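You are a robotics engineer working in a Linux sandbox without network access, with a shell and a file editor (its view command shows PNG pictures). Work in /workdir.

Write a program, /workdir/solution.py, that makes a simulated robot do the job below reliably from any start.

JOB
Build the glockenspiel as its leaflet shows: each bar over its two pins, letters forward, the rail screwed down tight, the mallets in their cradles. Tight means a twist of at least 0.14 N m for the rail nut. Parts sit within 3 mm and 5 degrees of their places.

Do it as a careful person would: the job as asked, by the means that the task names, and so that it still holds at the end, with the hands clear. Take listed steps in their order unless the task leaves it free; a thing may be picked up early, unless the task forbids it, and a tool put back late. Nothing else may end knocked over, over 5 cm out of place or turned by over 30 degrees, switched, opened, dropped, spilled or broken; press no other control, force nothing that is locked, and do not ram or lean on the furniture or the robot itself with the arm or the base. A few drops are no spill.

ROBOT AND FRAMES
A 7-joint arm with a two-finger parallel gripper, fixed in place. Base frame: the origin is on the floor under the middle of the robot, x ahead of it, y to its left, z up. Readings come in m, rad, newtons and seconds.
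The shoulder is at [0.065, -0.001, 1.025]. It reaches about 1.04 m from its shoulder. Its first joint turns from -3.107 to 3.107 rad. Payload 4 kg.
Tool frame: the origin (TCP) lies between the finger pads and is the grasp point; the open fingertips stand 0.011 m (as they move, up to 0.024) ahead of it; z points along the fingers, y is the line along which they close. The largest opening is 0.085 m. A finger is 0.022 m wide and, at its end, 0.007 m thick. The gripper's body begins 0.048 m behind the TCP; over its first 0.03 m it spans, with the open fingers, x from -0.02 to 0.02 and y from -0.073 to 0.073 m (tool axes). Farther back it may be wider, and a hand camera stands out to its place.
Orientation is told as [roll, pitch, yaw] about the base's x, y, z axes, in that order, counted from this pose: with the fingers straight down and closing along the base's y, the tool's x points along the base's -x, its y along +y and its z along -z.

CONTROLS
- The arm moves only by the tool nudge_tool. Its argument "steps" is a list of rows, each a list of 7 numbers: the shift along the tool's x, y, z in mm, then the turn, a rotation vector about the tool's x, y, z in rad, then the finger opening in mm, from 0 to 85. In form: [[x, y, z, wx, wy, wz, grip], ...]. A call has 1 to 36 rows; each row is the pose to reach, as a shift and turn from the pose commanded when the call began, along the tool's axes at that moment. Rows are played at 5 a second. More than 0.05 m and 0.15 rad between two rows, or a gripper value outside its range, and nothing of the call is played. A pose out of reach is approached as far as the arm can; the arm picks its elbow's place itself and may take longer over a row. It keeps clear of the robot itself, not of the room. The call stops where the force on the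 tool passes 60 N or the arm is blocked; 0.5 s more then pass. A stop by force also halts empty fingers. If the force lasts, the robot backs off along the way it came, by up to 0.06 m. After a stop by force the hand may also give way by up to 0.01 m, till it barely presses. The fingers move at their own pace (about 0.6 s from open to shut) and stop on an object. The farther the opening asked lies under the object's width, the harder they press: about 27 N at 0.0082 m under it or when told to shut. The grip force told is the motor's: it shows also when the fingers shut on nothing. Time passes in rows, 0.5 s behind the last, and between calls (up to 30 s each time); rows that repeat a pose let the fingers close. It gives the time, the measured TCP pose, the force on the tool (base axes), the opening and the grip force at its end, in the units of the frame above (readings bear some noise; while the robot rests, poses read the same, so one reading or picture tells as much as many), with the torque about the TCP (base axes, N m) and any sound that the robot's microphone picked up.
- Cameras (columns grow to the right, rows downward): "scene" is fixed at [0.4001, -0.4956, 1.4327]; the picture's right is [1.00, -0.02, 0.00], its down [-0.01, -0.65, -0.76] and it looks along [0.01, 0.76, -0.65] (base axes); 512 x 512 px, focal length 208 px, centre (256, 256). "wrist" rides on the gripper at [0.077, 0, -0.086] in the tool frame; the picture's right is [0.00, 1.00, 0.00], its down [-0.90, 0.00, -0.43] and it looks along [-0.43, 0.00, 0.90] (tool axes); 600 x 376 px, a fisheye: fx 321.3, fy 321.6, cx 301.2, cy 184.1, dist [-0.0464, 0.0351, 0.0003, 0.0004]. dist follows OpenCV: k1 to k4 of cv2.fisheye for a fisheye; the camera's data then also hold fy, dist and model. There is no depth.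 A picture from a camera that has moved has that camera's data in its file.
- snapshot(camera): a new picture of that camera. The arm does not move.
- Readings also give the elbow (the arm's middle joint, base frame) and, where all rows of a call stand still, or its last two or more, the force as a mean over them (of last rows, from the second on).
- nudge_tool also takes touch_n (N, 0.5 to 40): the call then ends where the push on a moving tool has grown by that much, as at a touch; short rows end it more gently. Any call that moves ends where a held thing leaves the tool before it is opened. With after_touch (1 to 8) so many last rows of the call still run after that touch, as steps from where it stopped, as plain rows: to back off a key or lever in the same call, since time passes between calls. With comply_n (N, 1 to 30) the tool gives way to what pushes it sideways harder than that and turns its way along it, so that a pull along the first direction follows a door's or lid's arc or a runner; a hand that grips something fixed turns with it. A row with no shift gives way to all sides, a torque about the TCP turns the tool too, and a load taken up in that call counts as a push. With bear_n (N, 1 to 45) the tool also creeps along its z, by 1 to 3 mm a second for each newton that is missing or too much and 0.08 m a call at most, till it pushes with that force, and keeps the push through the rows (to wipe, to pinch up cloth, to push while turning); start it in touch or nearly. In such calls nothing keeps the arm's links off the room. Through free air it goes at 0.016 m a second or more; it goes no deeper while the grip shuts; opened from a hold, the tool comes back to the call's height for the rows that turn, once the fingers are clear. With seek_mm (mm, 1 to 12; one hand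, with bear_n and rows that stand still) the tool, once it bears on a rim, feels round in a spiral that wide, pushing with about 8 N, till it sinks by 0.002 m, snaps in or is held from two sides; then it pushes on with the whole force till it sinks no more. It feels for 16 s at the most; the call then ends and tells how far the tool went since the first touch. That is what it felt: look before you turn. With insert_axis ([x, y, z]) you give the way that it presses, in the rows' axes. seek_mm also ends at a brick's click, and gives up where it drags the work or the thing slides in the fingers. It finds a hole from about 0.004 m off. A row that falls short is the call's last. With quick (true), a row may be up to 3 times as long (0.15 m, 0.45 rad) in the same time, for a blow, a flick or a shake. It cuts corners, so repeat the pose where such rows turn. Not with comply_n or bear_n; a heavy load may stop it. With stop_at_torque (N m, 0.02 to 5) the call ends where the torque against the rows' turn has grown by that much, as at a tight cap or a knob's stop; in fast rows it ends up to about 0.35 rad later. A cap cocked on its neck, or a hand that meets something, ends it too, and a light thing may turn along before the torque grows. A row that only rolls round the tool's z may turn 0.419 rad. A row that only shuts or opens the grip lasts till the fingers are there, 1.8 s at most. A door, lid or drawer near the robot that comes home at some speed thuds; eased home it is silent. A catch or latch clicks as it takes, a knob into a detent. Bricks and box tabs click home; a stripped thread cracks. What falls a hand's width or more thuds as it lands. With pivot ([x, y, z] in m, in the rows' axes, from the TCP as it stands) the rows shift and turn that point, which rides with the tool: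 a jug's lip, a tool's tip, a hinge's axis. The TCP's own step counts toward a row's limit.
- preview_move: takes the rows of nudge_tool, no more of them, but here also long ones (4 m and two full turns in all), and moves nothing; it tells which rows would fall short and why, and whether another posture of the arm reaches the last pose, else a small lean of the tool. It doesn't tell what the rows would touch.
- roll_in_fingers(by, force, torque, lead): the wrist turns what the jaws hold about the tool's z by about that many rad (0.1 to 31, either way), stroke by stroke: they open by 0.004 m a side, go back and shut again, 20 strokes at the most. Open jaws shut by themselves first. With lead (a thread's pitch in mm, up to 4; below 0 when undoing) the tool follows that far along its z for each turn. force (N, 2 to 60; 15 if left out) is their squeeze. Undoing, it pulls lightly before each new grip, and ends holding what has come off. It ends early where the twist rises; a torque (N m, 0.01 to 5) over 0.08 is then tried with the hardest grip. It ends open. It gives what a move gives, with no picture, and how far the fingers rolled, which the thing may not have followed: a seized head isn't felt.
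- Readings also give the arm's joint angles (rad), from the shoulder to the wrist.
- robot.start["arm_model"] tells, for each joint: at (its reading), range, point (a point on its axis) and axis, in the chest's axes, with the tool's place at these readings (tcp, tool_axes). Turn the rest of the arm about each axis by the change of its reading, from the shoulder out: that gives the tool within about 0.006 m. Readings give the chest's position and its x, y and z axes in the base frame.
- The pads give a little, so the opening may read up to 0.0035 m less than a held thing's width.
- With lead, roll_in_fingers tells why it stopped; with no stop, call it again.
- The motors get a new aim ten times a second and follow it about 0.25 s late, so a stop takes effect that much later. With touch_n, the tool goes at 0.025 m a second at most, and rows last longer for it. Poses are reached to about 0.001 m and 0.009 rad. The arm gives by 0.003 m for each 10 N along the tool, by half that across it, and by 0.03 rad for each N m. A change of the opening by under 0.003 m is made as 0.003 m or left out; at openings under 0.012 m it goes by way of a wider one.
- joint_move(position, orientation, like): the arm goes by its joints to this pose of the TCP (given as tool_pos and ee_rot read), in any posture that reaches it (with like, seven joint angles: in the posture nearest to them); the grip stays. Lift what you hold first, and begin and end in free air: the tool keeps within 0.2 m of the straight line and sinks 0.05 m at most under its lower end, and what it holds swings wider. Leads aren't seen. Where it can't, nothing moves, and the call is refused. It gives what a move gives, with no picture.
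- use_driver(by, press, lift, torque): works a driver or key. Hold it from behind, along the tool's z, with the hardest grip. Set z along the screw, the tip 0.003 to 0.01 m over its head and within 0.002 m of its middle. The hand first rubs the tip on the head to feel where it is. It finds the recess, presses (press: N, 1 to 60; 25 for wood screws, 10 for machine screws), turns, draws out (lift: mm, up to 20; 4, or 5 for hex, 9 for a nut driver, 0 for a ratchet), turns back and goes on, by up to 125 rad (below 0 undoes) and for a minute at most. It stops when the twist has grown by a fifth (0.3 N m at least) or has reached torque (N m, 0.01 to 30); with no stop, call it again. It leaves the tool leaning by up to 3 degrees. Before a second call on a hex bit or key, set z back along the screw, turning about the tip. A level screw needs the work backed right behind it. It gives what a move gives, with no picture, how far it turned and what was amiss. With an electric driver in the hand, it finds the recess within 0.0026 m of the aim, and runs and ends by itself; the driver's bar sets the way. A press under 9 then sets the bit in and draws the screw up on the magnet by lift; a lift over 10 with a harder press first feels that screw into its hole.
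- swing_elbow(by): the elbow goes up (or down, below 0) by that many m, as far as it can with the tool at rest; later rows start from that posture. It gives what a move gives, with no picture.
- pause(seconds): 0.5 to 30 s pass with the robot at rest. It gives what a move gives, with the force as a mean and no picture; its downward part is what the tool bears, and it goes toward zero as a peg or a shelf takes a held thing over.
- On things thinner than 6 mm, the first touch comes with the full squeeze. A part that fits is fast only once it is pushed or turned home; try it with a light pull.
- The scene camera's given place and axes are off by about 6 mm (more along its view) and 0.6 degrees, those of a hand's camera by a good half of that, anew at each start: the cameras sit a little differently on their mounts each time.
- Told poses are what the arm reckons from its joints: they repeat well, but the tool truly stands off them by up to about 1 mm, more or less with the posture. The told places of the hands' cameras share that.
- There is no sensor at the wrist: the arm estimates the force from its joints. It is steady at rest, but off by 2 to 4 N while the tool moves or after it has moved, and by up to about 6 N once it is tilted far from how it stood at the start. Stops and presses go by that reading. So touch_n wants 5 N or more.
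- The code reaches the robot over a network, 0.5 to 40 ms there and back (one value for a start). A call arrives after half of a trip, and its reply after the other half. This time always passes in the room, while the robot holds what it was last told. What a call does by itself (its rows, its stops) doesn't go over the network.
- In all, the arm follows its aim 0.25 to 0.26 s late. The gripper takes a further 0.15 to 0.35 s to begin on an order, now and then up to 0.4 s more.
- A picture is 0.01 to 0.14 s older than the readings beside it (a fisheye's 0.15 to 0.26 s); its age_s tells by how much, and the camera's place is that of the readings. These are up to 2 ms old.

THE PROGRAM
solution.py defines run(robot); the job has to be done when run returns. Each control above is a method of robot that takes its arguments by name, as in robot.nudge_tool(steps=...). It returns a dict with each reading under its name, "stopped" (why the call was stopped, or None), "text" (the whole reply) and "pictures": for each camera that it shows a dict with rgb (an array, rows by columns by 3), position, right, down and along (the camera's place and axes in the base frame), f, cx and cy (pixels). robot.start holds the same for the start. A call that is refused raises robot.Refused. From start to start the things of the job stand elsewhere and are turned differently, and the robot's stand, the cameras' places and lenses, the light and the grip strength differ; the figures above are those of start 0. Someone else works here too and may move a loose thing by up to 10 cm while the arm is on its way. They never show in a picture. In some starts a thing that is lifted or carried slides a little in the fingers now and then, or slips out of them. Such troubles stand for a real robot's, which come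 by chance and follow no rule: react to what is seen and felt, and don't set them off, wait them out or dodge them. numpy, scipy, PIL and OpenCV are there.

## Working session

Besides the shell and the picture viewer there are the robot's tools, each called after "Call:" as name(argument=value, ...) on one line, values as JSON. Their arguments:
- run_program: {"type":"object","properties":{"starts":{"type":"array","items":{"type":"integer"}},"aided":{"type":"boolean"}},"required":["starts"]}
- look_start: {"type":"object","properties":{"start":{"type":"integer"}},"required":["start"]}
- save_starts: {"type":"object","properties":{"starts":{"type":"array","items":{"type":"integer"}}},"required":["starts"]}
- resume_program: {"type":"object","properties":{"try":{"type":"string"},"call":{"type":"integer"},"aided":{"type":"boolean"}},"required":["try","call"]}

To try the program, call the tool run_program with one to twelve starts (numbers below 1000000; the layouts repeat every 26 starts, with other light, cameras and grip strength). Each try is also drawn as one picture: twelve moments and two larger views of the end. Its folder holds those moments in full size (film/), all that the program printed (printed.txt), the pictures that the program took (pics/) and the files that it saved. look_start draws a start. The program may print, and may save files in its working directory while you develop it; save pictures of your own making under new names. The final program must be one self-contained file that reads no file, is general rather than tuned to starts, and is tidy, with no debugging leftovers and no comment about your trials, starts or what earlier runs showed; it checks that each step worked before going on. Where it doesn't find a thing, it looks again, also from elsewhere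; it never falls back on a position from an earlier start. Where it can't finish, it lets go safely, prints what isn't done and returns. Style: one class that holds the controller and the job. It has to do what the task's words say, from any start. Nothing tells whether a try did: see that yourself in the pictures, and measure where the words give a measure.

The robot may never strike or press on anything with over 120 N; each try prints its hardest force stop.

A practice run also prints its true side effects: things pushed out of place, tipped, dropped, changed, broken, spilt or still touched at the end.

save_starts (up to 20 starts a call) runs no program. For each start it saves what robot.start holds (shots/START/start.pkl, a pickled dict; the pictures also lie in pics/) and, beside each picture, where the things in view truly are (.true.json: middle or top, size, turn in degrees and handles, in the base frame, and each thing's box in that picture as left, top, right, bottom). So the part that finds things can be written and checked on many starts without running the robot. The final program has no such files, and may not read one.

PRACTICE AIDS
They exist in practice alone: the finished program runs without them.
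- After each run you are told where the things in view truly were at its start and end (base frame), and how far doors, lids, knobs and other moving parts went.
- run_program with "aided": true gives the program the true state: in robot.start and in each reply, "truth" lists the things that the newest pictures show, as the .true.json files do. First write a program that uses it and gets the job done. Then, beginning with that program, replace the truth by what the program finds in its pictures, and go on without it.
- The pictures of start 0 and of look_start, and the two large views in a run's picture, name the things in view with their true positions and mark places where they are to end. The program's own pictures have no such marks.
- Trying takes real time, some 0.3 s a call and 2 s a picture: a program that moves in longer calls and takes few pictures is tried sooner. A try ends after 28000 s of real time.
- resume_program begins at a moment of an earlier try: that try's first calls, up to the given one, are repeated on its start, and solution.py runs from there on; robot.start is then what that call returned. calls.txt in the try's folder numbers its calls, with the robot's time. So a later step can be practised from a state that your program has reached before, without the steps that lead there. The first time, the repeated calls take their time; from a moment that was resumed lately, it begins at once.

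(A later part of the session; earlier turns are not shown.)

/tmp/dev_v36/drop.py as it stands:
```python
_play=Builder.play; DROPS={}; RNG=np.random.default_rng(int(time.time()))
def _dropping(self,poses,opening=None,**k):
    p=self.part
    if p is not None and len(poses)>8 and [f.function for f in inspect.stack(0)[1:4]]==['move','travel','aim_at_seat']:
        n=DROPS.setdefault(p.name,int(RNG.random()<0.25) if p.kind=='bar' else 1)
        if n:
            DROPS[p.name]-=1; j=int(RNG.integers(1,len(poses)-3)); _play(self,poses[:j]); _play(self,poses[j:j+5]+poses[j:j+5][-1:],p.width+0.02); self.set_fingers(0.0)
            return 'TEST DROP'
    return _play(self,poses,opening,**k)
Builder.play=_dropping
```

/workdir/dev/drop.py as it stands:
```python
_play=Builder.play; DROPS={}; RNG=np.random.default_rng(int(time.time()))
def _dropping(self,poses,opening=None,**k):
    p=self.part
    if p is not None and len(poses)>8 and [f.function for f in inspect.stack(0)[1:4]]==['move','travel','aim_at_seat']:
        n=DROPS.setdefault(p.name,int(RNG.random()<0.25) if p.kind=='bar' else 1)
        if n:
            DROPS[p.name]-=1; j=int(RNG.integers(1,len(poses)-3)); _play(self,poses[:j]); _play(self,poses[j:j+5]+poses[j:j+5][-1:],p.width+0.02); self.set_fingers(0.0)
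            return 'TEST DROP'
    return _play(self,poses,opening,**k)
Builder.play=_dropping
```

View /workdir/v/a.png

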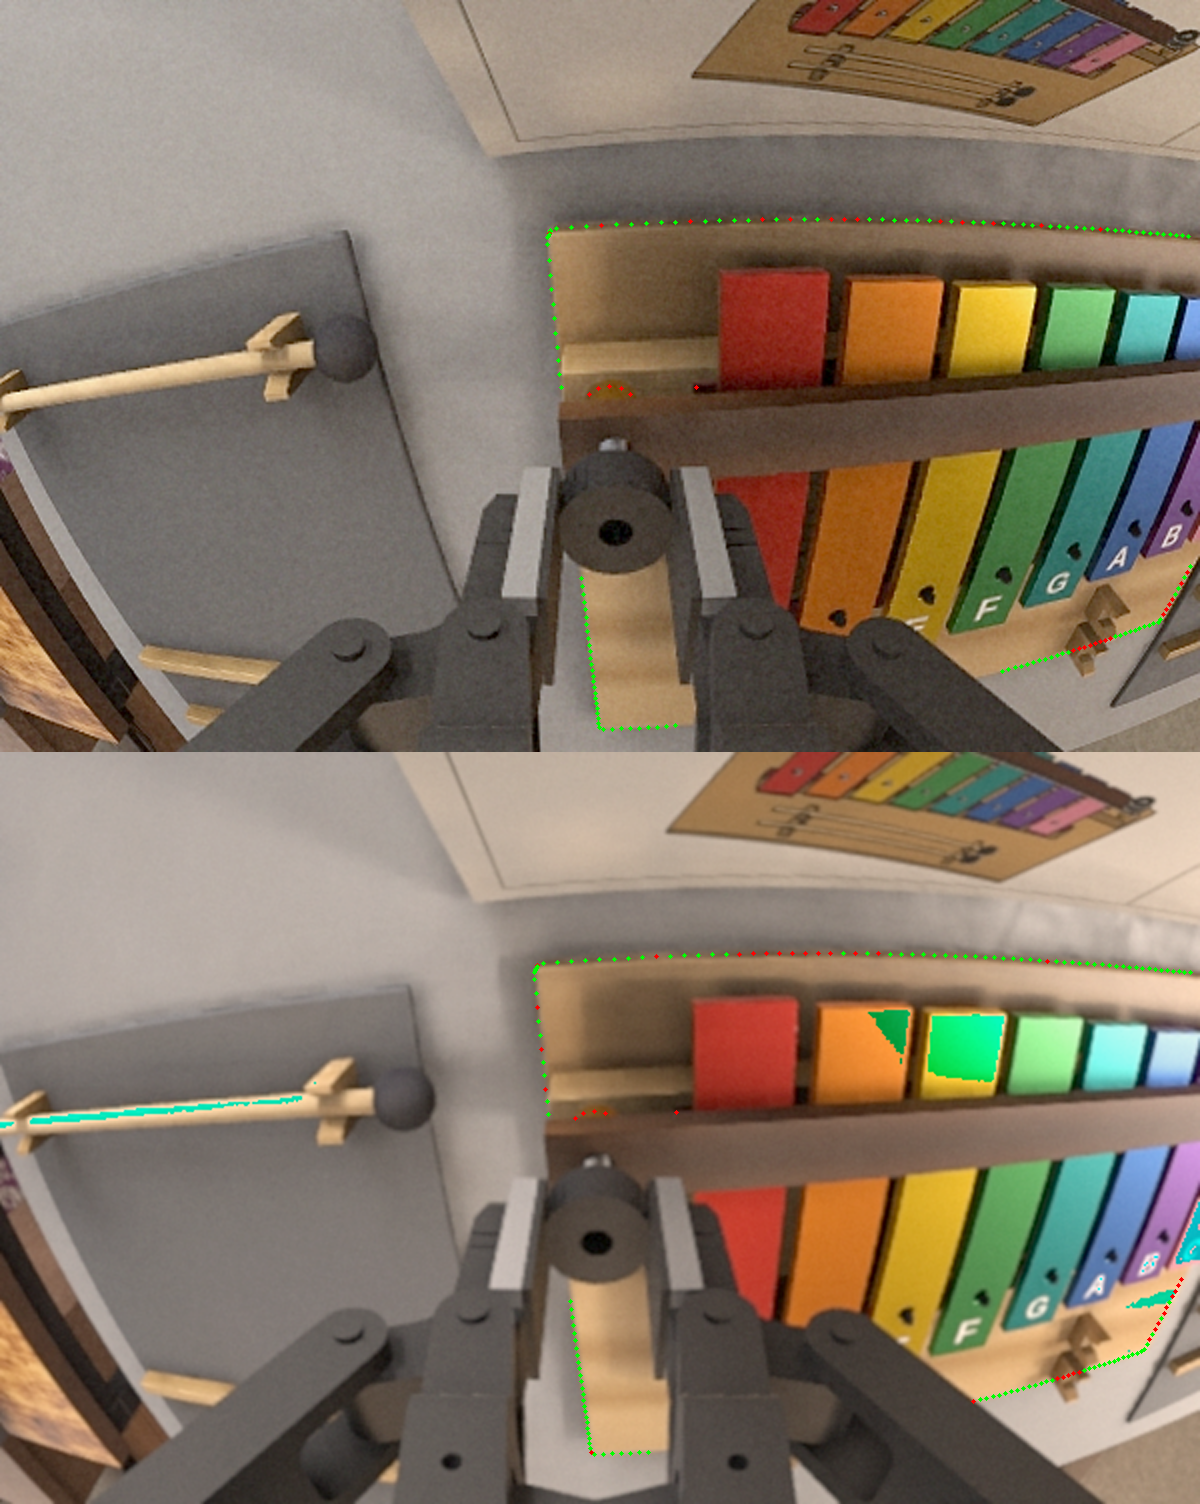

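```bash
cd /workdir/dev && wc -l p*.py dbg.py drop.py && cat p0_head.py
```

```text
  374 p0_head.py
  296 p1_motion.py
  208 p2_find.py
  185 p3_cal.py
  460 p4_job.py
   56 dbg.py
   10 drop.py
 1589 total
"""Builds the glockenspiel: eight bars, the keeper rail, two nuts and two mallets.

Poses are 4 x 4 matrices in the base frame, lengths are metres. The axes of the instrument's
frame stand on the table under its middle: x runs from the long bars to the short ones, y from
the mallets to the rail. Parts are found as outlines in the pictures of the hand's camera, and
each is aimed from a picture that shows it in the fingers together with its place.
"""
from contextlib import suppress
from functools import partial
from itertools import islice, product
from types import SimpleNamespace

import cv2
import numpy as np
from scipy.optimize import least_squares
from scipy.spatial.transform import Rotation

MM = 1e-3
UP = np.array([0.0, 0.0, 1.0])

# The kit. Bars are listed in the leaflet's order.
BAR_NAMES = ['red', 'orange', 'yellow', 'green', 'teal', 'blue', 'purple', 'pink']
BAR_HUES = [(-7, 13), (16, 36), (37, 70), (105, 145), (152, 195), (203, 235), (258, 320), (325, 362)]
BAR_LENGTHS = 0.15 * 2 ** (-np.array([0, 2, 4, 5, 7, 9, 11, 12]) / 24)
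BAR_WIDTH, BAR_HEIGHT, BAR_HOLE = 25 * MM, 5 * MM, 2.85 * MM
NODE = 0.276                      # a bar's holes lie this share of its length from its middle
PIN_X = (31 * np.arange(8) - 108.5) * MM
ROW_Y, FELT_Z, PIN_Z = 67.5 * MM, 32 * MM, 42 * MM
PLATE = np.array([159.7, 107.15, 12]) * MM
STUD_X, COLLAR_Z, STUD_Z = 146 * MM, 43 * MM, 62 * MM
RAIL_HALF, RAIL_HOLE = np.array([158, 9, 4]) * MM, 3.5 * MM
NUT_RADIUS, NUT_HEIGHT, NUT_BORE = 11 * MM, 12 * MM, 3.2 * MM
SHAFT_RADIUS, TAIL_X, HEAD_X, HEAD_RADIUS = 3.5 * MM, -100 * MM, 98 * MM, 9.5 * MM
CRADLE_Y, CRADLE_Z = (-65.5 * MM, -91.5 * MM), 25.5 * MM
MAT = np.array([100, 150, 5]) * MM          # the bars and mallets come on two such mats
MAT_BARS_Y, MAT_MALLET_Y, SLAT_Z, REST_MALLET_Z = -60 * MM, 121 * MM, 15 * MM, 19 * MM
LEAFLET_WIDTH, LEAFLET_HEIGHT, LEAFLET_LEAN = 420 * MM, 300 * MM, 0.49
PLATE_COLOUR = np.array([1.0, 0.72, 0.44])
TABLE_Z = 0.725                   # first guess of a table's height; it is measured

# The hand.
UPPER_ARM, FOREARM, WRIST_TO_TCP = 0.4208, 0.3143, 0.3095
EASY_STRETCH, FULL_STRETCH = 0.69, 0.729
MOUNT_PLACE, MOUNT_ANGLES = (0.0768, 0.0, -0.0866), (-0.445, 0.0, np.pi / 2)
PAD_HALF = 11 * MM
APPROACH = 32 * MM                # the fingers wait this far over a part for a last look
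SURVEYS = ((0.29, 0.0), (0.25, 0.06), (0.25, -0.06))      # camera distance, shift of the looks
TWIST = 0.4                       # N m at which a stroke on a nut ends


def pose(place=(0, 0, 0), turn=(0, 0, 0)):
    """A pose from a place and a rotation vector or matrix."""
    out = np.eye(4)
    out[:3, :3] = turn if np.ndim(turn) == 2 else Rotation.from_rotvec(turn).as_matrix()
    out[:3, 3] = place
    return out


def flat(place, yaw=0.0):
    return pose(place, (0, 0, yaw))


def inv(a):
    return pose(-a[:3, 3] @ a[:3, :3], a[:3, :3].T)


def apply(a, points):
    return np.asarray(points) @ a[:3, :3].T + a[:3, 3]


def shifted(a, by):
    return pose(a[:3, 3] + by, a[:3, :3])


def rotvec(a):
    return Rotation.from_matrix(a[:3, :3]).as_rotvec()


def gap(a, b):
    """The distance and the angle between two poses."""
    d = inv(a) @ b
    return np.linalg.norm(d[:3, 3]), np.linalg.norm(rotvec(d))


def blend(a, b, share):
    d = inv(a) @ b
    return a @ pose(d[:3, 3] * share, rotvec(d) * share)


def yaw_of(a):
    return np.arctan2(a[1, 0], a[0, 0])


def tilt_of(a):
    return np.arccos(np.clip(abs(a[2, 2]), 0, 1))


def wrap(angle):
    return (angle + np.pi) % (2 * np.pi) - np.pi


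def unit(v):
    v = np.asarray(v, float)
    return v / (np.linalg.norm(v, axis=-1, keepdims=True) + 1e-12)


def hand(place, heading, lean=0.0):
    """A tool pose with the camera on the side `heading` and the fingers leaning that way."""
    ahead = np.array([np.cos(heading), np.sin(heading), 0.0])
    x = np.cos(lean) * ahead + np.sin(lean) * UP
    z = np.sin(lean) * ahead - np.cos(lean) * UP
    return pose(place, np.column_stack([x, np.cross(z, x), z]))


def hue_and_saturation(colours):
    return cv2.cvtColor(np.nanmedian(colours, 0).astype(np.float32)[None, None], cv2.COLOR_RGB2HSV)[0, 0, :2]


def tip_length(opening):
    """How far the fingertips stand ahead of the TCP at an opening."""
    return np.interp(opening / MM, [0, 12, 25, 35, 45, 60, 85], [24.2, 24.6, 24.2, 23.4, 22.2, 19.1, 11.3]) * MM


# Outlines are rows of: point, tangent, outward direction, colour change going outward (0: any).

def marks(points, tangents, outward, tint=(0, 0, 0)):
    return np.hstack(np.broadcast_arrays(np.atleast_2d(points), tangents, outward, np.asarray(tint, float)))


def line(a, b, outward, tint=(0, 0, 0), step=4 * MM, least=6):
    a, b = np.asarray(a, float), np.asarray(b, float)
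    length = np.linalg.norm(b - a)
    spare = min(1.5 * MM / length, 0.3)
    share = np.linspace(spare, 1 - spare, max(least, int(length / step)))[:, None]
    return marks(a + share * (b - a), unit(b - a), unit(outward), tint)


def ring(centre, radius, tint=(0, 0, 0), angles=np.arange(12) * np.pi / 6):
    out = np.column_stack([np.cos(angles), np.sin(angles), 0 * angles])
    return marks(np.asarray(centre) + radius * out, np.cross(UP, out), out, tint)


def box_outline(eye, place, half, tint=(0, 0, 0), step=4 * MM, creases=False):
    """The silhouette of a box with the pose `place`, as seen from `eye`, and the creases within it."""
    eye, axes, rows = apply(inv(place), eye), np.eye(3), []
    for (along, i, j), si, sj in product(((0, 1, 2), (1, 0, 2), (2, 0, 1)), (-1, 1), (-1, 1)):
        facing = np.array([si * eye[i] - half[i], sj * eye[j] - half[j]]) / np.linalg.norm(eye)
        if (facing.prod() < 0 or creases and facing.min() > 0.2) and half[along] > 3 * MM:
            middle = si * half[i] * axes[i] + sj * half[j] * axes[j]
            ends = apply(place, [middle - half[along] * axes[along], middle + half[along] * axes[along]])
            rows.append(line(*ends, place[:3, :3] @ (si * axes[i] + sj * axes[j]), tint, step))
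    return np.vstack(rows)


def rod_outline(eye, a, b, radius, tint=(0, 0, 0), least=3):
    a, b = np.asarray(a, float), np.asarray(b, float)
    side = unit(np.cross(b - a, eye - a))
    return np.vstack([line(a + s * radius * side, b + s * radius * side, s * side, tint, least=least) for s in (-1, 1)])


def ball_outline(eye, centre, radius, away, tint=(0, 0, 0), spread=1.2, count=7):
    """The part of a ball's silhouette that faces `away`."""
    sight = unit(np.asarray(centre) - eye)
    side = unit(np.cross(sight, away))
    angles = np.linspace(-spread, spread, count)[:, None]
    out = np.cos(angles) * np.cross(side, sight) + np.sin(angles) * side
    return marks(centre + radius * out, np.cross(sight, out), out, tint)


def post_outline(eye, foot, radius, height, tint, count=7):
    """An upright cylinder: the near rim of its foot and its sides."""
    foot = np.asarray(foot, float)
    arc = np.arctan2(*(eye - foot)[1::-1]) + np.linspace(-1.3, 1.3, count)
    return np.vstack([ring(foot, radius, tint, arc), rod_outline(eye, foot, foot + height * UP, radius, tint, least=2)])


def frame_outline(eye):
    rows = [box_outline(eye, flat((0, ROW_Y, FELT_Z - 0.65 * MM)), np.array([125.85, 4.92, 0.65]) * MM, (0.3, 1, 0)),
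            box_outline(eye, flat((0, -2.57 * MM, FELT_Z - 0.65 * MM), 0.1138), np.array([128.65, 5.87, 0.65]) * MM,
                        (0.3, 1, 0)),
            box_outline(eye, flat((0, 0, PLATE[2] / 2)), PLATE * (1, 1, 0.5), (-0.7, 0, 0.7))]
    for x, length in zip(PIN_X, BAR_LENGTHS):
        for y in (ROW_Y, ROW_Y - 2 * NODE * length):
            rows.append(post_outline(eye, (x, y, FELT_Z + 0.6 * MM), 2 * MM, 7.25 * MM, (1, 0, 0), 4))
            rows.append(ball_outline(eye, (x, y, FELT_Z + 7.85 * MM), 2 * MM, UP, (1, 0, 0), count=4))
    for x in (-STUD_X, STUD_X):
        rows.append(post_outline(eye, (x, ROW_Y, 30.8 * MM), 6.65 * MM, 12 * MM, (-0.3, -0.3, 1)))
        rows.append(rod_outline(eye, (x, ROW_Y, 52 * MM), (x, ROW_Y, STUD_Z - MM), 3 * MM, least=5))
    return np.vstack(rows)


def bar_outline(eye, index):
    """A bar has its origin in its middle and its letter at the end toward -x."""
    length = BAR_LENGTHS[index]
    top = np.sign(eye[2]) * BAR_HEIGHT / 2
    holes = [ring((s * NODE * length, 0, top), BAR_HOLE) for s in (-1, 1)]
    half = np.array([length, BAR_WIDTH, BAR_HEIGHT]) / 2
    return np.vstack([box_outline(eye, pose(), half, step=2.5 * MM, creases=True)] + holes)


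def rail_outline(eye):
    holes = [ring((s * STUD_X, 0, RAIL_HALF[2]), RAIL_HOLE) for s in (-1, 1)]
    return np.vstack([box_outline(eye, pose(), RAIL_HALF, creases=True)] + holes)


def nut_outline(eye):
    """A nut's silhouette, the crease over its wall, and its bore unless the eye looks through that from close by."""
    top, angles, distance = UP * NUT_HEIGHT / 2, np.arange(36) * np.pi / 18, np.linalg.norm(eye)
    wall = (eye[0] * np.cos(angles) + eye[1] * np.sin(angles) - NUT_RADIUS) / distance
    rows = [ring(top, NUT_RADIUS, angles=angles[(wall <= 0) | (wall > 0.25)]), ring(-top, NUT_RADIUS, angles=angles[wall > 0])]
    if wall.max() > 0.25:
        rows.append(rod_outline(eye, -top, top, NUT_RADIUS, least=2))
    if wall.max() > 0.25 or distance > 0.14:
        rows.append(ring(top, NUT_BORE, (0.6, 0.6, 0.6), angles[::2]))
    return np.vstack(rows)


def mallet_outline(eye):
    axis = np.array([1.0, 0, 0])
    neck = (HEAD_X - HEAD_RADIUS + 0.6 * MM) * axis
    return np.vstack([rod_outline(eye, TAIL_X * axis, neck, SHAFT_RADIUS, (-1, 0, 0.4)),
                      ball_outline(eye, HEAD_X * axis, HEAD_RADIUS, axis, (0.6, 0.6, 0.6), spread=2.3, count=30)])


def leaflet_outline(eye):
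    """The leaflet has its origin on the table under the middle of its lower edge."""
    left, up = np.array([-LEAFLET_WIDTH / 2, 0, 0]), np.array([0, np.sin(LEAFLET_LEAN), np.cos(LEAFLET_LEAN)])
    tint = (-0.8, -0.4, 0.4)
    return np.vstack([line(left, -left, -up, tint, 10 * MM)] +
                     [line(s * left, s * left + LEAFLET_HEIGHT * up, s * left, tint, 10 * MM) for s in (-1, 1)])


def box_points(half, step):
    """Points along the edges of a box."""
    rows = []
    for along, i, j in ((0, 1, 2), (1, 0, 2), (2, 0, 1)):
        run = np.linspace(-1, 1, max(2, int(2 * half[along] / step) + 2))
        for si in (-1, 1):
            for sj in (-1, 1):
                edge = np.zeros((len(run), 3))
                edge[:, along], edge[:, i], edge[:, j] = run, si, sj
                rows.append(edge * half)
    return np.vstack(rows)


def span(low, high):
    """A box, as pose and half sizes, from two corners in millimetres."""
    low, high = np.array(low) * MM, np.array(high) * MM
    return pose((low + high) / 2), np.abs(high - low) / 2


def finger_boxes(opening):
    """Boxes round the pads, fingers and knuckles, in the tool's axes."""
    w, tip, boxes = opening / 2 / MM, tip_length(opening) / MM, []
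    for s in (-1, 1):
        boxes += [span((-11, s * w, tip - 38), (11, s * (w + 7), tip)),
                  span((-8, s * (w + 7), tip - 40), (8, s * (w + 13), tip - 3)),
                  span((-19, s * (w + 1), -60), (19, s * (w + 34), tip - 41))]
    return boxes


def hand_boxes(opening):
    """The fingers, the palm, the wrist, the camera and the plug behind it."""
    return finger_boxes(opening) + [span((-12, -71, -88), (12, 71, -48)), span((-46, -46, -340), (46, 46, -78)),
                                    span((46, -66, -135), (115, 66, -72)), span((-70, -15, -135), (-40, 15, -95))]


def frame_boxes():
    """The plate, the two ribs with their pins, the studs and the cradles."""
    front, half = span((-134, -9, 0), (134, 9, 42))
    return [span((-160, -108, 0), (160, 108, 12)), span((-156, 58, 0), (156, 77, 43)),
            (flat((0, -2.6 * MM, 0), 0.1138) @ front, half), span((-150, 64, 0), (-142, 71, 62)),
            span((142, 64, 0), (150, 71, 62)), span((-80, -102, 0), (-72, -55, 32)), span((76, -102, 0), (84, -55, 32))]


def mat_boxes():
    """The mat, the two slats under the bars and the two posts under the mallet."""
    return [span((-100, -150, -10), (100, 150, 3)), span((-100, -91, 0), (100, -82, 14)),
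            span((-100, -38, 0), (100, -29, 14)), span((-81, 109, 0), (-71, 132, 26)), span((75, 109, 0), (85, 132, 26))]


def leaflet_boxes(spare=0):
    """The leaning sheet with the prop behind it."""
    sheet, half = span((-210 - spare, -1, -5), (210 + spare, 175, 301))
    return [(pose(turn=(-LEAFLET_LEAN, 0, 0)) @ sheet, half)]


def placed(place, boxes):
    return [(place @ box, half) for box, half in boxes]


def clearance(ones, others):
    """The least gap between two lists of boxes, by their separating axes."""
    (a, half_a), (b, half_b) = (map(np.array, zip(*boxes)) for boxes in (ones, others))
    turn = np.einsum('aji,bjk->abik', a[:, :3, :3], b[:, :3, :3])
    shift = np.einsum('aji,abj->abi', a[:, :3, :3], b[None, :, :3, 3] - a[:, None, :3, 3])
    own, theirs = np.broadcast_to(np.eye(3), turn.shape), turn.swapaxes(2, 3)
    crossed = np.cross(own[:, :, :, None], theirs[:, :, None]).reshape(*turn.shape[:2], 9, 3)
    axes = unit(np.concatenate([own, theirs, crossed], 2))
    gaps = (np.abs(axes @ shift[..., None]) - np.abs(axes) @ half_a[:, None, :, None]
            - np.abs(axes @ turn) @ half_b[None, :, :, None])
    return gaps.max(2).min()


def behind(eye, points, boxes, margin=1.2 * MM):
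    """Which points the boxes hide from the eye."""
    hit = np.zeros(len(points), bool)
    for place, half in boxes:
        start, ends = apply(inv(place), eye), apply(inv(place), points)
        shares = (np.array([-1, 1])[:, None, None] * (half + margin) - start) / (ends - start + 1e-12)
        enter, leave = shares.min(0).max(1), shares.max(0).min(1)
        hit |= (enter < leave) & (enter < 1) & (leave > 0)
    return hit


def grip_at(x, z, heading, lean, width):
    """A tool pose in a part's axes; the pads close on the place x and reach down to the height z."""
    tool, tip = hand((0, 0, 0), heading, lean), tip_length(width)
    middle, corner = apply(tool, [(-0.87 * PAD_HALF * np.tanh(lean / 0.4), 0, tip), (-PAD_HALF, 0, tip)])
    return shifted(tool, (x - middle[0], -middle[1], z - corner[2]))


def make_kit():
    """The parts, in the leaflet's order.

    half: the half sizes of a box round it; width: what the fingers close on; length, hues: of its
    coloured face; rest: the height of its origin as it comes; seat: its pose in the frame's axes;
    hover: how far over its seat it is just clear; grips, seats: the ways to hold it and to seat it,
    each with a cost; snags, stuck: where fingers met something beside it and where it was pushed.
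    """
    def part(kind, name, seat, turns, **facts):
        kit.append(SimpleNamespace(kind=kind, name=name, pose=None, done=False, face_down=False, snags=[], stuck=[],
                                   seat=seat, seats=[(cost, seat @ turn) for cost, turn in turns], **facts))

    kit, circle, leans = [], np.arange(96) * np.pi / 48, np.arange(5) * 0.15
    for k, (name, length, hues) in enumerate(zip(BAR_NAMES, BAR_LENGTHS, BAR_HUES)):
        part('bar', f'{name} bar', outline=partial(bar_outline, index=k), width=BAR_WIDTH, length=length, hues=hues,
             half=np.array([length, BAR_WIDTH, BAR_HEIGHT]) / 2, rest=SLAT_Z + BAR_HEIGHT / 2, hover=13 * MM,
             seat=flat((PIN_X[k], ROW_Y - NODE * length, FELT_Z + BAR_HEIGHT / 2), np.pi / 2), turns=[(0, pose())],
             grips=[(20 * abs(x) + 400 * high, grip_at(x, high - BAR_HEIGHT / 2, heading, lean, BAR_WIDTH))
                    for x, high, heading, lean in product(np.linspace(-1, 1, 9) * (length / 2 - 8 * MM), (0, MM),
                                                          (0, np.pi), leans)],
             end_grips=[grip_at((12 * MM - length / 2) * np.cos(heading), -BAR_HEIGHT / 2, heading, lean, BAR_WIDTH)
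                        for heading, lean in product((0, np.pi), (0.6, 0.7, 0.8, 0.9))])
    part('rail', 'rail', outline=rail_outline, width=2 * RAIL_HALF[1], length=2 * RAIL_HALF[0], hues=(8, 34),
         half=RAIL_HALF, rest=RAIL_HALF[2], seat=flat((0, ROW_Y, COLLAR_Z + RAIL_HALF[2])), hover=24 * MM,
         grips=[(abs(x - 0.078) * 25 + 400 * high,
                 grip_at(x * np.cos(heading), high - 2.5 * MM, heading, lean, 2 * RAIL_HALF[1]))
                for x, high, heading, lean in product((0.078, 0.092, 0.06, 0.035), (0, 2 * MM), (0, np.pi), leans)],
         turns=[(12 * abs(roll), pose(turn=(roll, 0, 0)) @ flat((0, 0, 0), yaw))
                for roll, yaw in product(np.linspace(-0.16, 0.16, 17), (0, np.pi))])
    for which, x in (('left', -STUD_X), ('right', STUD_X)):
        part('nut', f'{which} nut', outline=nut_outline, width=2 * NUT_RADIUS, length=2 * NUT_RADIUS,
             half=np.array([NUT_RADIUS, NUT_RADIUS, NUT_HEIGHT / 2]), rest=NUT_HEIGHT / 2, hover=15 * MM,
             seat=flat((x, ROW_Y, COLLAR_Z + 2 * RAIL_HALF[2] + NUT_HEIGHT / 2)),
             grips=[(100 * high, grip_at(0, high - 4 * MM, heading, lean, 2 * NUT_RADIUS))
                    for high, heading, lean in product((0, 3.5 * MM), circle, np.linspace(0, 1.1, 9) ** 0.7)],
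             turns=[(0, flat((0, 0, 0), yaw)) for yaw in circle[::4]])
    for which, y in zip(('rear', 'front'), CRADLE_Y):
        part('mallet', f'{which} mallet', outline=mallet_outline, width=2 * SHAFT_RADIUS, length=192 * MM, hues=(12, 55),
             half=np.array([HEAD_X + HEAD_RADIUS, SHAFT_RADIUS, SHAFT_RADIUS]), rest=REST_MALLET_Z,
             seat=flat((0, y, CRADLE_Z)), hover=15 * MM,
             grips=[(abs(x - 0.04) * 15 + 200 * high,
                     pose(turn=(roll, 0, 0)) @ grip_at(x, high - 6 * MM, 0, lean, 2 * SHAFT_RADIUS))
                    for x, high, roll, lean in product((0.04, 0.025, 0.055, 0.0), (0, 3 * MM),
                                                       np.linspace(-0.75, 0.75, 11), (0, 0.25, 0.5))],
             turns=[(0, pose(turn=(roll, 0, 0))) for roll in np.linspace(-0.9, 0.9, 13)])
    return kit


def bulk(part, place):
    """Boxes round a part at a pose."""
    head = [(place @ pose((HEAD_X, 0, 0)), np.full(3, HEAD_RADIUS))] if part.kind == 'mallet' else []
    return [(place, part.half)] + head
```

```bash
cd /workdir/dev && cat p1_motion.py
```

```text
class Setback(Exception):
    """A step did not work and may be tried again."""


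class Failure(Exception):
    """The job cannot go on."""


class Builder:
    """The controller of the arm, its sight, and the job."""

    def __init__(self, robot):
        self.robot = robot
        self.reading = robot.start
        self.aim = self.tool                  # the pose that the arm was last told to hold
        self.opening = min(self.reading['width'], 0.085)
        arm = robot.start['arm_model']
        self.shoulder = np.array(robot.start['chest position']) + [*arm['point'][0][:2], arm['point'][1][2]]
        self.mount = pose(MOUNT_PLACE, Rotation.from_euler('xyz', MOUNT_ANGLES).as_matrix())
        self.trim = pose()                    # the camera's true pose in its told pose
        self.balance = np.ones(3)             # gains that take the colour cast out of its pictures
        self.table = TABLE_Z
        self.frame = self.leaflet = None
        self.kit = make_kit()
        self.mats = []
        self.part = self.held = None          # the part in the fingers and its pose in the tool's axes

    # ---------------------------------------------------------------- moving

    @property
    def tool(self):
        turn = Rotation.from_euler('xyz', self.reading['ee_rot']).as_matrix() @ np.diag([-1.0, 1.0, -1.0])
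        return pose(self.reading['tool_pos'], turn)

    def stands_at(self, tool):
        return np.all(np.less(gap(tool, self.tool), (6 * MM, 0.05)))

    def to_wrist(self, tool):
        """The line from the shoulder to the wrist that a tool pose needs."""
        return tool[:3, 3] - WRIST_TO_TCP * tool[:3, 2] - self.shoulder

    def stretch(self, tool):
        return np.linalg.norm(self.to_wrist(tool))

    def bearing(self, place):
        return np.arctan2(place[1] - self.shoulder[1], place[0] - self.shoulder[0])

    def play(self, poses, opening=None, **options):
        """Goes through poses, one a row. Returns why the arm stopped early, if it did."""
        if opening is not None:
            self.opening = opening
        for first in range(0, len(poses), 36):
            part, start = poses[first:first + 36], self.aim
            rows = [[*(d[:3, 3] / MM).tolist(), *rotvec(d).tolist(), float(self.opening / MM)]
                    for d in (inv(start) @ p for p in part)]
            self.reading = self.robot.nudge_tool(steps=rows, **options)
            ended_early = self.reading['stopped'] or 'out of reach' in self.reading['text']
            if not ended_early and not self.stands_at(part[-1]):
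                print('LAG', np.round(gap(part[-1], self.tool), 4), np.round(self.reading['joint angles'], 2))  # DEV
                self.reading = self.robot.pause(seconds=1)
            arrived = self.stands_at(part[-1])
            self.aim = part[-1] if arrived and not ended_early else self.tool
            print('SHORT', np.round(gap(part[-1], self.tool), 4), np.round(self.reading['joint angles'], 2), round(self.stretch(part[-1]), 3), [l[50:130] for l in self.reading['text'].split('\n') if 'out of' in l]) if not self.reading['stopped'] and (ended_early or not arrived) else 0  # DEV
            if self.reading['stopped'] or not arrived:
                return self.reading['stopped'] or 'fell short'
        return None

    @staticmethod
    def rows(a, b, step=0.04, turn=0.12):
        distance, angle = gap(a, b)
        count = int(max(1, np.ceil(distance / step), np.ceil(angle / turn)))
        return [blend(a, b, k / count) for k in range(1, count + 1)]

    def move(self, *targets, opening=None, step=0.04, rest=1, **options):
        """Goes straight from pose to pose."""
        poses = [self.aim]
        for target in targets:
            poses += self.rows(poses[-1], target, step, min(0.12, 4 * step))
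        return self.play(poses[1:] + poses[-1:] * rest, opening, **options)

    def set_fingers(self, opening):
        self.play([self.aim] * 2, opening)

    def lift_elbow(self):
        """Brings the elbow up again if it has drifted to one side."""
        ahead, elbow = unit(self.to_wrist(self.tool)), np.array(self.reading['elbow']) - self.shoulder
        side = unit(np.cross(UP, ahead))
        if abs(elbow @ side) > 0.5 * elbow @ np.cross(ahead, side):
            print('ELBOW', np.round(self.reading['joint angles'], 2))  # DEV
            self.reading = self.robot.swing_elbow(by=0.25)

    def perch(self, bearing, radius=0.45, lean=0.65):
        """A pose high above the table."""
        return hand(self.shoulder + [radius * np.cos(bearing), radius * np.sin(bearing), 0.03], bearing, lean)

    def unwind(self, tool):
        """Goes to a pose in free air by the joints, into the arm's usual posture."""
        angles = Rotation.from_matrix(tool[:3, :3] @ np.diag([-1.0, 1.0, -1.0])).as_euler('xyz')
        self.reading = self.robot.joint_move(position=tool[:3, 3].tolist(), orientation=angles.tolist(),
                                             like=[float(self.bearing(tool[:3, 3])), 0.2, 0, 1.6, 0, 0.8, 0])
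        self.aim = self.tool

    # ---------------------------------------------------------------- keeping clear

    def reachable(self, tool, spare=0.0):
        """Whether the arm takes a pose with its elbow up and its wrist joints inside their ranges."""
        stretch, ahead = self.stretch(tool), unit(self.to_wrist(tool))
        if not 0.27 < stretch < FULL_STRETCH + spare:
            return False
        side = unit(np.cross(UP, ahead))
        bend = np.arccos(min(1, (FOREARM ** 2 + stretch ** 2 - UPPER_ARM ** 2) / (2 * FOREARM * stretch)))
        hinge = np.cross(np.cos(bend) * ahead + np.sin(bend) * np.cross(side, ahead), tool[:3, 2])
        return hinge @ side > 0.3 - 30 * spare and -unit(hinge) @ tool[:3, 1] > np.cos(2.7)

    def others(self, but):
        """Boxes round the parts that are not in the hand, but for one."""
        return [box for part in self.kit if part.pose is not None and part is not but and part is not self.part
                for box in bulk(part, self.frame @ part.seat if part.done else part.pose)]

    def obstacles(self, but=None):
        """Boxes round all that is known to stand in the way; the leaflet's comes last."""
        boxes = [(pose((0, 0, self.table - 0.503)), np.array([2, 2, 0.5]))] + self.others(but)
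        boxes += [box for mat in self.mats for box in placed(mat, mat_boxes())]
        if self.frame is not None:
            boxes += placed(self.frame, frame_boxes())
            if self.leaflet is not None:
                boxes += placed(self.leaflet, leaflet_boxes())
            else:
                boxes += placed(self.frame @ pose((0, 0.12, 0)), leaflet_boxes(spare=110))
        return boxes

    def routes(self, start, goal):
        """Ways between two poses as lists of corners, low and direct ones first."""
        def raised(tool, z):
            tool = shifted(tool, UP * max(0, self.table + z - tool[2, 3]))
            inward = unit((self.shoulder - tool[:3, 3]) * (1, 1, 0))
            return shifted(tool, inward * max(0, self.stretch(tool) - FULL_STRETCH + 3 * MM))

        def forward(tool):
            return shifted(tool, -self.frame[:3, 1] * max(0, apply(inv(self.frame), tool[:3, 3])[1] - 0.02))

        middle, halfway = apply(self.frame, (0, -0.1, 0.1)), (start + goal)[:3, 3] / 2
        ways = [[], [forward(start)], [forward(goal)], [forward(start), forward(goal)],
                [hand(halfway, self.bearing(halfway), 0.1)],
                [forward(start), hand(middle, self.bearing(middle), 0.2), forward(goal)]]
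        for heights in ((0.06, 0.08, 0.1, 0.12), (0.15, 0.19, 0.24)):
            for way, z in product(ways, heights):
                if self.part is not None or z > 0.09:
                    yield [start] + [raised(corner, z) for corner in (start, *way, goal)] + [goal]

    def escapes(self, tool):
        """Poses before and above one in a tight corner, with the hand more upright."""
        upright = hand(tool[:3, 3], self.bearing(tool[:3, 3]))
        for back, up, side, share in product((0.15, 0.1, 0.2), (0.04, 0.01, 0.08), (0, 0.04, -0.04), (0.3, 0.1)):
            yield shifted(blend(tool, upright, share), self.frame[:3, :3] @ (side, -back, up))

    def travel(self, goal, opening=None):
        """Goes to a pose by a way that keeps the hand and its load clear of everything known."""
        def free(tool):
            least = min(10 * MM, here + gap(self.aim, tool)[0] / 10, there + gap(goal, tool)[0] / 10)
            return self.reachable(tool, 3 * MM) and clearance(placed(tool, boxes), obstacles) > least

        def passable(*corners):
            return all(free(tool) for a, b in zip(corners, corners[1:]) for tool in self.rows(a, b, 0.012, 0.06))

        def ends():
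            yield self.aim, goal
            yield from product(*([end, *islice((via for via in self.escapes(end) if passable(end, via)), 2)]
                                 for end in (self.aim, goal)))

        self.lift_elbow()
        if opening is not None and opening < self.opening:
            self.set_fingers(opening)
        obstacles, boxes = self.obstacles(), hand_boxes(self.opening if opening is None else opening)
        if self.part is not None:
            boxes = hand_boxes(self.part.width) + bulk(self.part, self.held)
        here, there = (clearance(placed(tool, boxes), obstacles) - MM for tool in (self.aim, goal))
        for first, last in ends():
            for corners in self.routes(first, last):
                if passable(*corners):
                    corners = [b for a, b in zip([self.aim] + corners, corners + [goal]) if max(gap(a, b)) > 1e-4]
                    why = self.move(*corners or [goal], opening=opening, step=0.045 if self.part is None else 0.022, rest=2)
                    if why:
                        raise Setback(f'the arm stopped on its way: {why}')
                    self.aim = blend(self.aim, self.tool, 0.4)
                    return
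        raise Setback('no clear way for the hand')

    def look_at(self, point, distance, turn=0.0, slant=0.0, opening=0.085):
        """Takes a picture of a point from overhead, or with a slant, as nearly as the arm can."""
        obstacles, bearing = self.obstacles(), self.bearing(point)
        square = yaw_of(self.frame) + np.pi / 2
        leans = sorted((0.0, 0.2, 0.4, 0.55, 0.7, 0.85, 1.0), key=lambda lean: abs(lean + slant - 0.38))
        headings = (square + turn, bearing + turn / 2, bearing, bearing - 0.5, bearing + 0.5)
        for sight, lean, heading in product(((0, -0.05, 1), (0, -0.35, 1.15), (0, -0.55, 1.5)), leans, headings):
            tool = hand((0, 0, 0), heading, lean)
            tool = shifted(tool, point - apply(tool @ self.mount, distance * np.array(sight)))
            if (self.reachable(tool) and self.stretch(tool) < 0.715
                    and clearance(placed(tool, hand_boxes(opening)), obstacles) > 15 * MM):
                self.travel(tool, opening)
                return self.look()
        return None

    # ---------------------------------------------------------------- seeing

    def view_of(self, picture):
        axes = Rotation.from_matrix(np.column_stack([picture[k] for k in ('right', 'down', 'along')])).as_matrix()
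        told, image = pose(picture['position'], axes), (picture['rgb'] * self.balance).astype(np.float32)
        return dict(picture, image=image, grain=np.median(np.linalg.norm(cv2.Laplacian(image, -1), axis=2)), told=told,
                    camera=told @ self.trim, tool=told @ inv(self.mount), opening=self.reading['width'])

    def look(self):
        return self.view_of(self.robot.snapshot(camera='wrist')['pictures']['wrist'])

    @staticmethod
    def project(view, points):
        q = apply(inv(view['camera']), points)
        radius = np.hypot(q[..., 0], q[..., 1]) + 1e-12
        angle = np.minimum(np.arctan2(radius, q[..., 2]), 1.6)
        scale = angle * np.polyval([*view['dist'][::-1], 1], angle ** 2) / radius
        return scale[..., None] * q[..., :2] * (view['f'], view['fy']) + (view['cx'], view['cy'])

    def visible(self, view, pixels):
        """Which pixels lie in the picture and clear of the gripper."""
        if 'mask' not in view:
            mask = view['mask'] = np.pad(np.ones(np.array(view['image'].shape[:2]) - 6, np.uint8), 3)
            for place, half in placed(view['tool'], finger_boxes(view['opening'])):
                corners = self.project(view, apply(place, box_points(half, 0.02))).astype(np.float32)
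                hull = np.round(cv2.convexHull(corners) * 4).astype(np.int32)
                cv2.fillConvexPoly(mask, hull, 0, shift=2)
                cv2.polylines(mask, [hull], True, 0, 5, shift=2)
        return self.sample(view['mask'], pixels, cv2.INTER_NEAREST) > 0

    @staticmethod
    def sample(image, pixels, mode=cv2.INTER_LINEAR):
        grid = np.ascontiguousarray(pixels, np.float32)
        out = cv2.remap(image, grid if grid.ndim == 3 else grid[:, None], None, mode)
        return out if grid.ndim == 3 else out[:, 0]

    def edges(self, view, outline, place, reach, hidden):
        """Seeks each point of an outline within `reach` pixels across its edge.

        Returns the points, the pixels that each moves outward for a metre along the base's
        axes, the pixels by which its edge lies farther out, the edge's contrast, and on which
        side it is darker.
        """
        rows = outline(apply(inv(place), view['camera'][:3, 3]))
        points = apply(place, rows[:, :3])
        pixels = self.project(view, points)
        seen = self.visible(view, pixels) & ~behind(view['camera'][:3, 3], points, hidden)
        if not seen.any():
            return np.zeros((0, 3)), np.zeros((0, 3)), np.zeros(0), np.zeros(0), np.zeros(0)
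        rows, points, pixels = rows[seen], points[seen], pixels[seen]
        slopes = np.stack([self.project(view, points + 1e-5 * axis) - pixels for axis in np.eye(3)], -1) / 1e-5
        along = unit(np.einsum('nij,nj->ni', slopes, rows[:, 3:6] @ place[:3, :3].T))
        across = along[:, ::-1] * (1, -1)
        across *= np.sign(np.einsum('ni,nij,nj->n', across, slopes, rows[:, 6:9] @ place[:3, :3].T))[:, None]
        steps = np.arange(-reach - 1, reach + 1.01, 0.25)
        run = pixels[:, None] + steps[None, :, None] * across[:, None]
        profile = sum(self.sample(view['image'], run + s * along[:, None], cv2.INTER_CUBIC) for s in (-0.8, 0, 0.8)) / 3
        change, steps, tint = profile[:, 6:] - profile[:, :-6], steps[3:-3], rows[:, 9:]
        contrast = np.where(tint.any(1)[:, None], np.einsum('nsc,nc->ns', change, tint), np.linalg.norm(change, axis=2))
        before, here, after = contrast[:, :-2], contrast[:, 1:-1], contrast[:, 2:]
        peaks = np.where((here > before) & (here >= after), here, 0)
        best = np.arange(len(rows)), np.argmax(peaks * np.exp(-0.5 * (steps[1:-1] / reach) ** 2), 1)
        bend = np.minimum(before[best] - 2 * here[best] + after[best], -1e-6)
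        offset = steps[1:-1][best[1]] + 0.25 * np.clip(0.5 * (before[best] - after[best]) / bend, -0.5, 0.5)
        darker = np.tanh(-change[:, 1:-1][best].mean(1) / 25)
        return points, np.einsum('ni,nij->nj', across, slopes), offset, np.maximum(peaks[best], 0), darker

    @staticmethod
    def weights(offset, contrast, reach):
        """Faint edges and outliers count for less."""
        return contrast ** 2 / (contrast ** 2 + 64) / (1 + (offset / max(0.5, reach / 3)) ** 2) ** 2 / 0.5 ** 2

    def fit(self, views, outline, place, slack, reaches=(8, 5, 3, 2, 1.5), hidden=()):
        """Fits a thing's pose to its edges. `slack` is how far the pose may be off, along and
        about the thing's own axes, in mm and mrad. Bright things may look a little larger than
        they are. Returns the pose and the share of its outline in view that was found."""
        start, prior = place, np.diag(1 / np.r_[np.maximum(slack, 0.01) * MM, 0.3] ** 2)
        for reach in reaches:
            found = [self.edges(view, outline, place, reach, hidden) for view in views]
            points, slopes, offset, contrast, darker = (np.concatenate(part) for part in zip(*found))
            if len(points) < 12:
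                return place, 0.0
            turning = np.cross(points - place[:3, 3], slopes)
            jacobian = np.column_stack([slopes @ place[:3, :3], turning @ place[:3, :3], darker])
            drift = inv(start) @ place
            step = np.zeros(7)
            for widen in (4, 2, 1, 1):
                weighted = jacobian.T * self.weights(offset - jacobian @ step, contrast, reach * widen)
                step = np.linalg.solve(weighted @ jacobian + prior,
                                       weighted @ offset - prior @ np.r_[drift[:3, 3], rotvec(drift), 0])
            place = place @ pose(step[:3], step[3:6])
        return place, float(np.mean((np.abs(offset - jacobian @ step) < 0.8) & (contrast > 4)))
```

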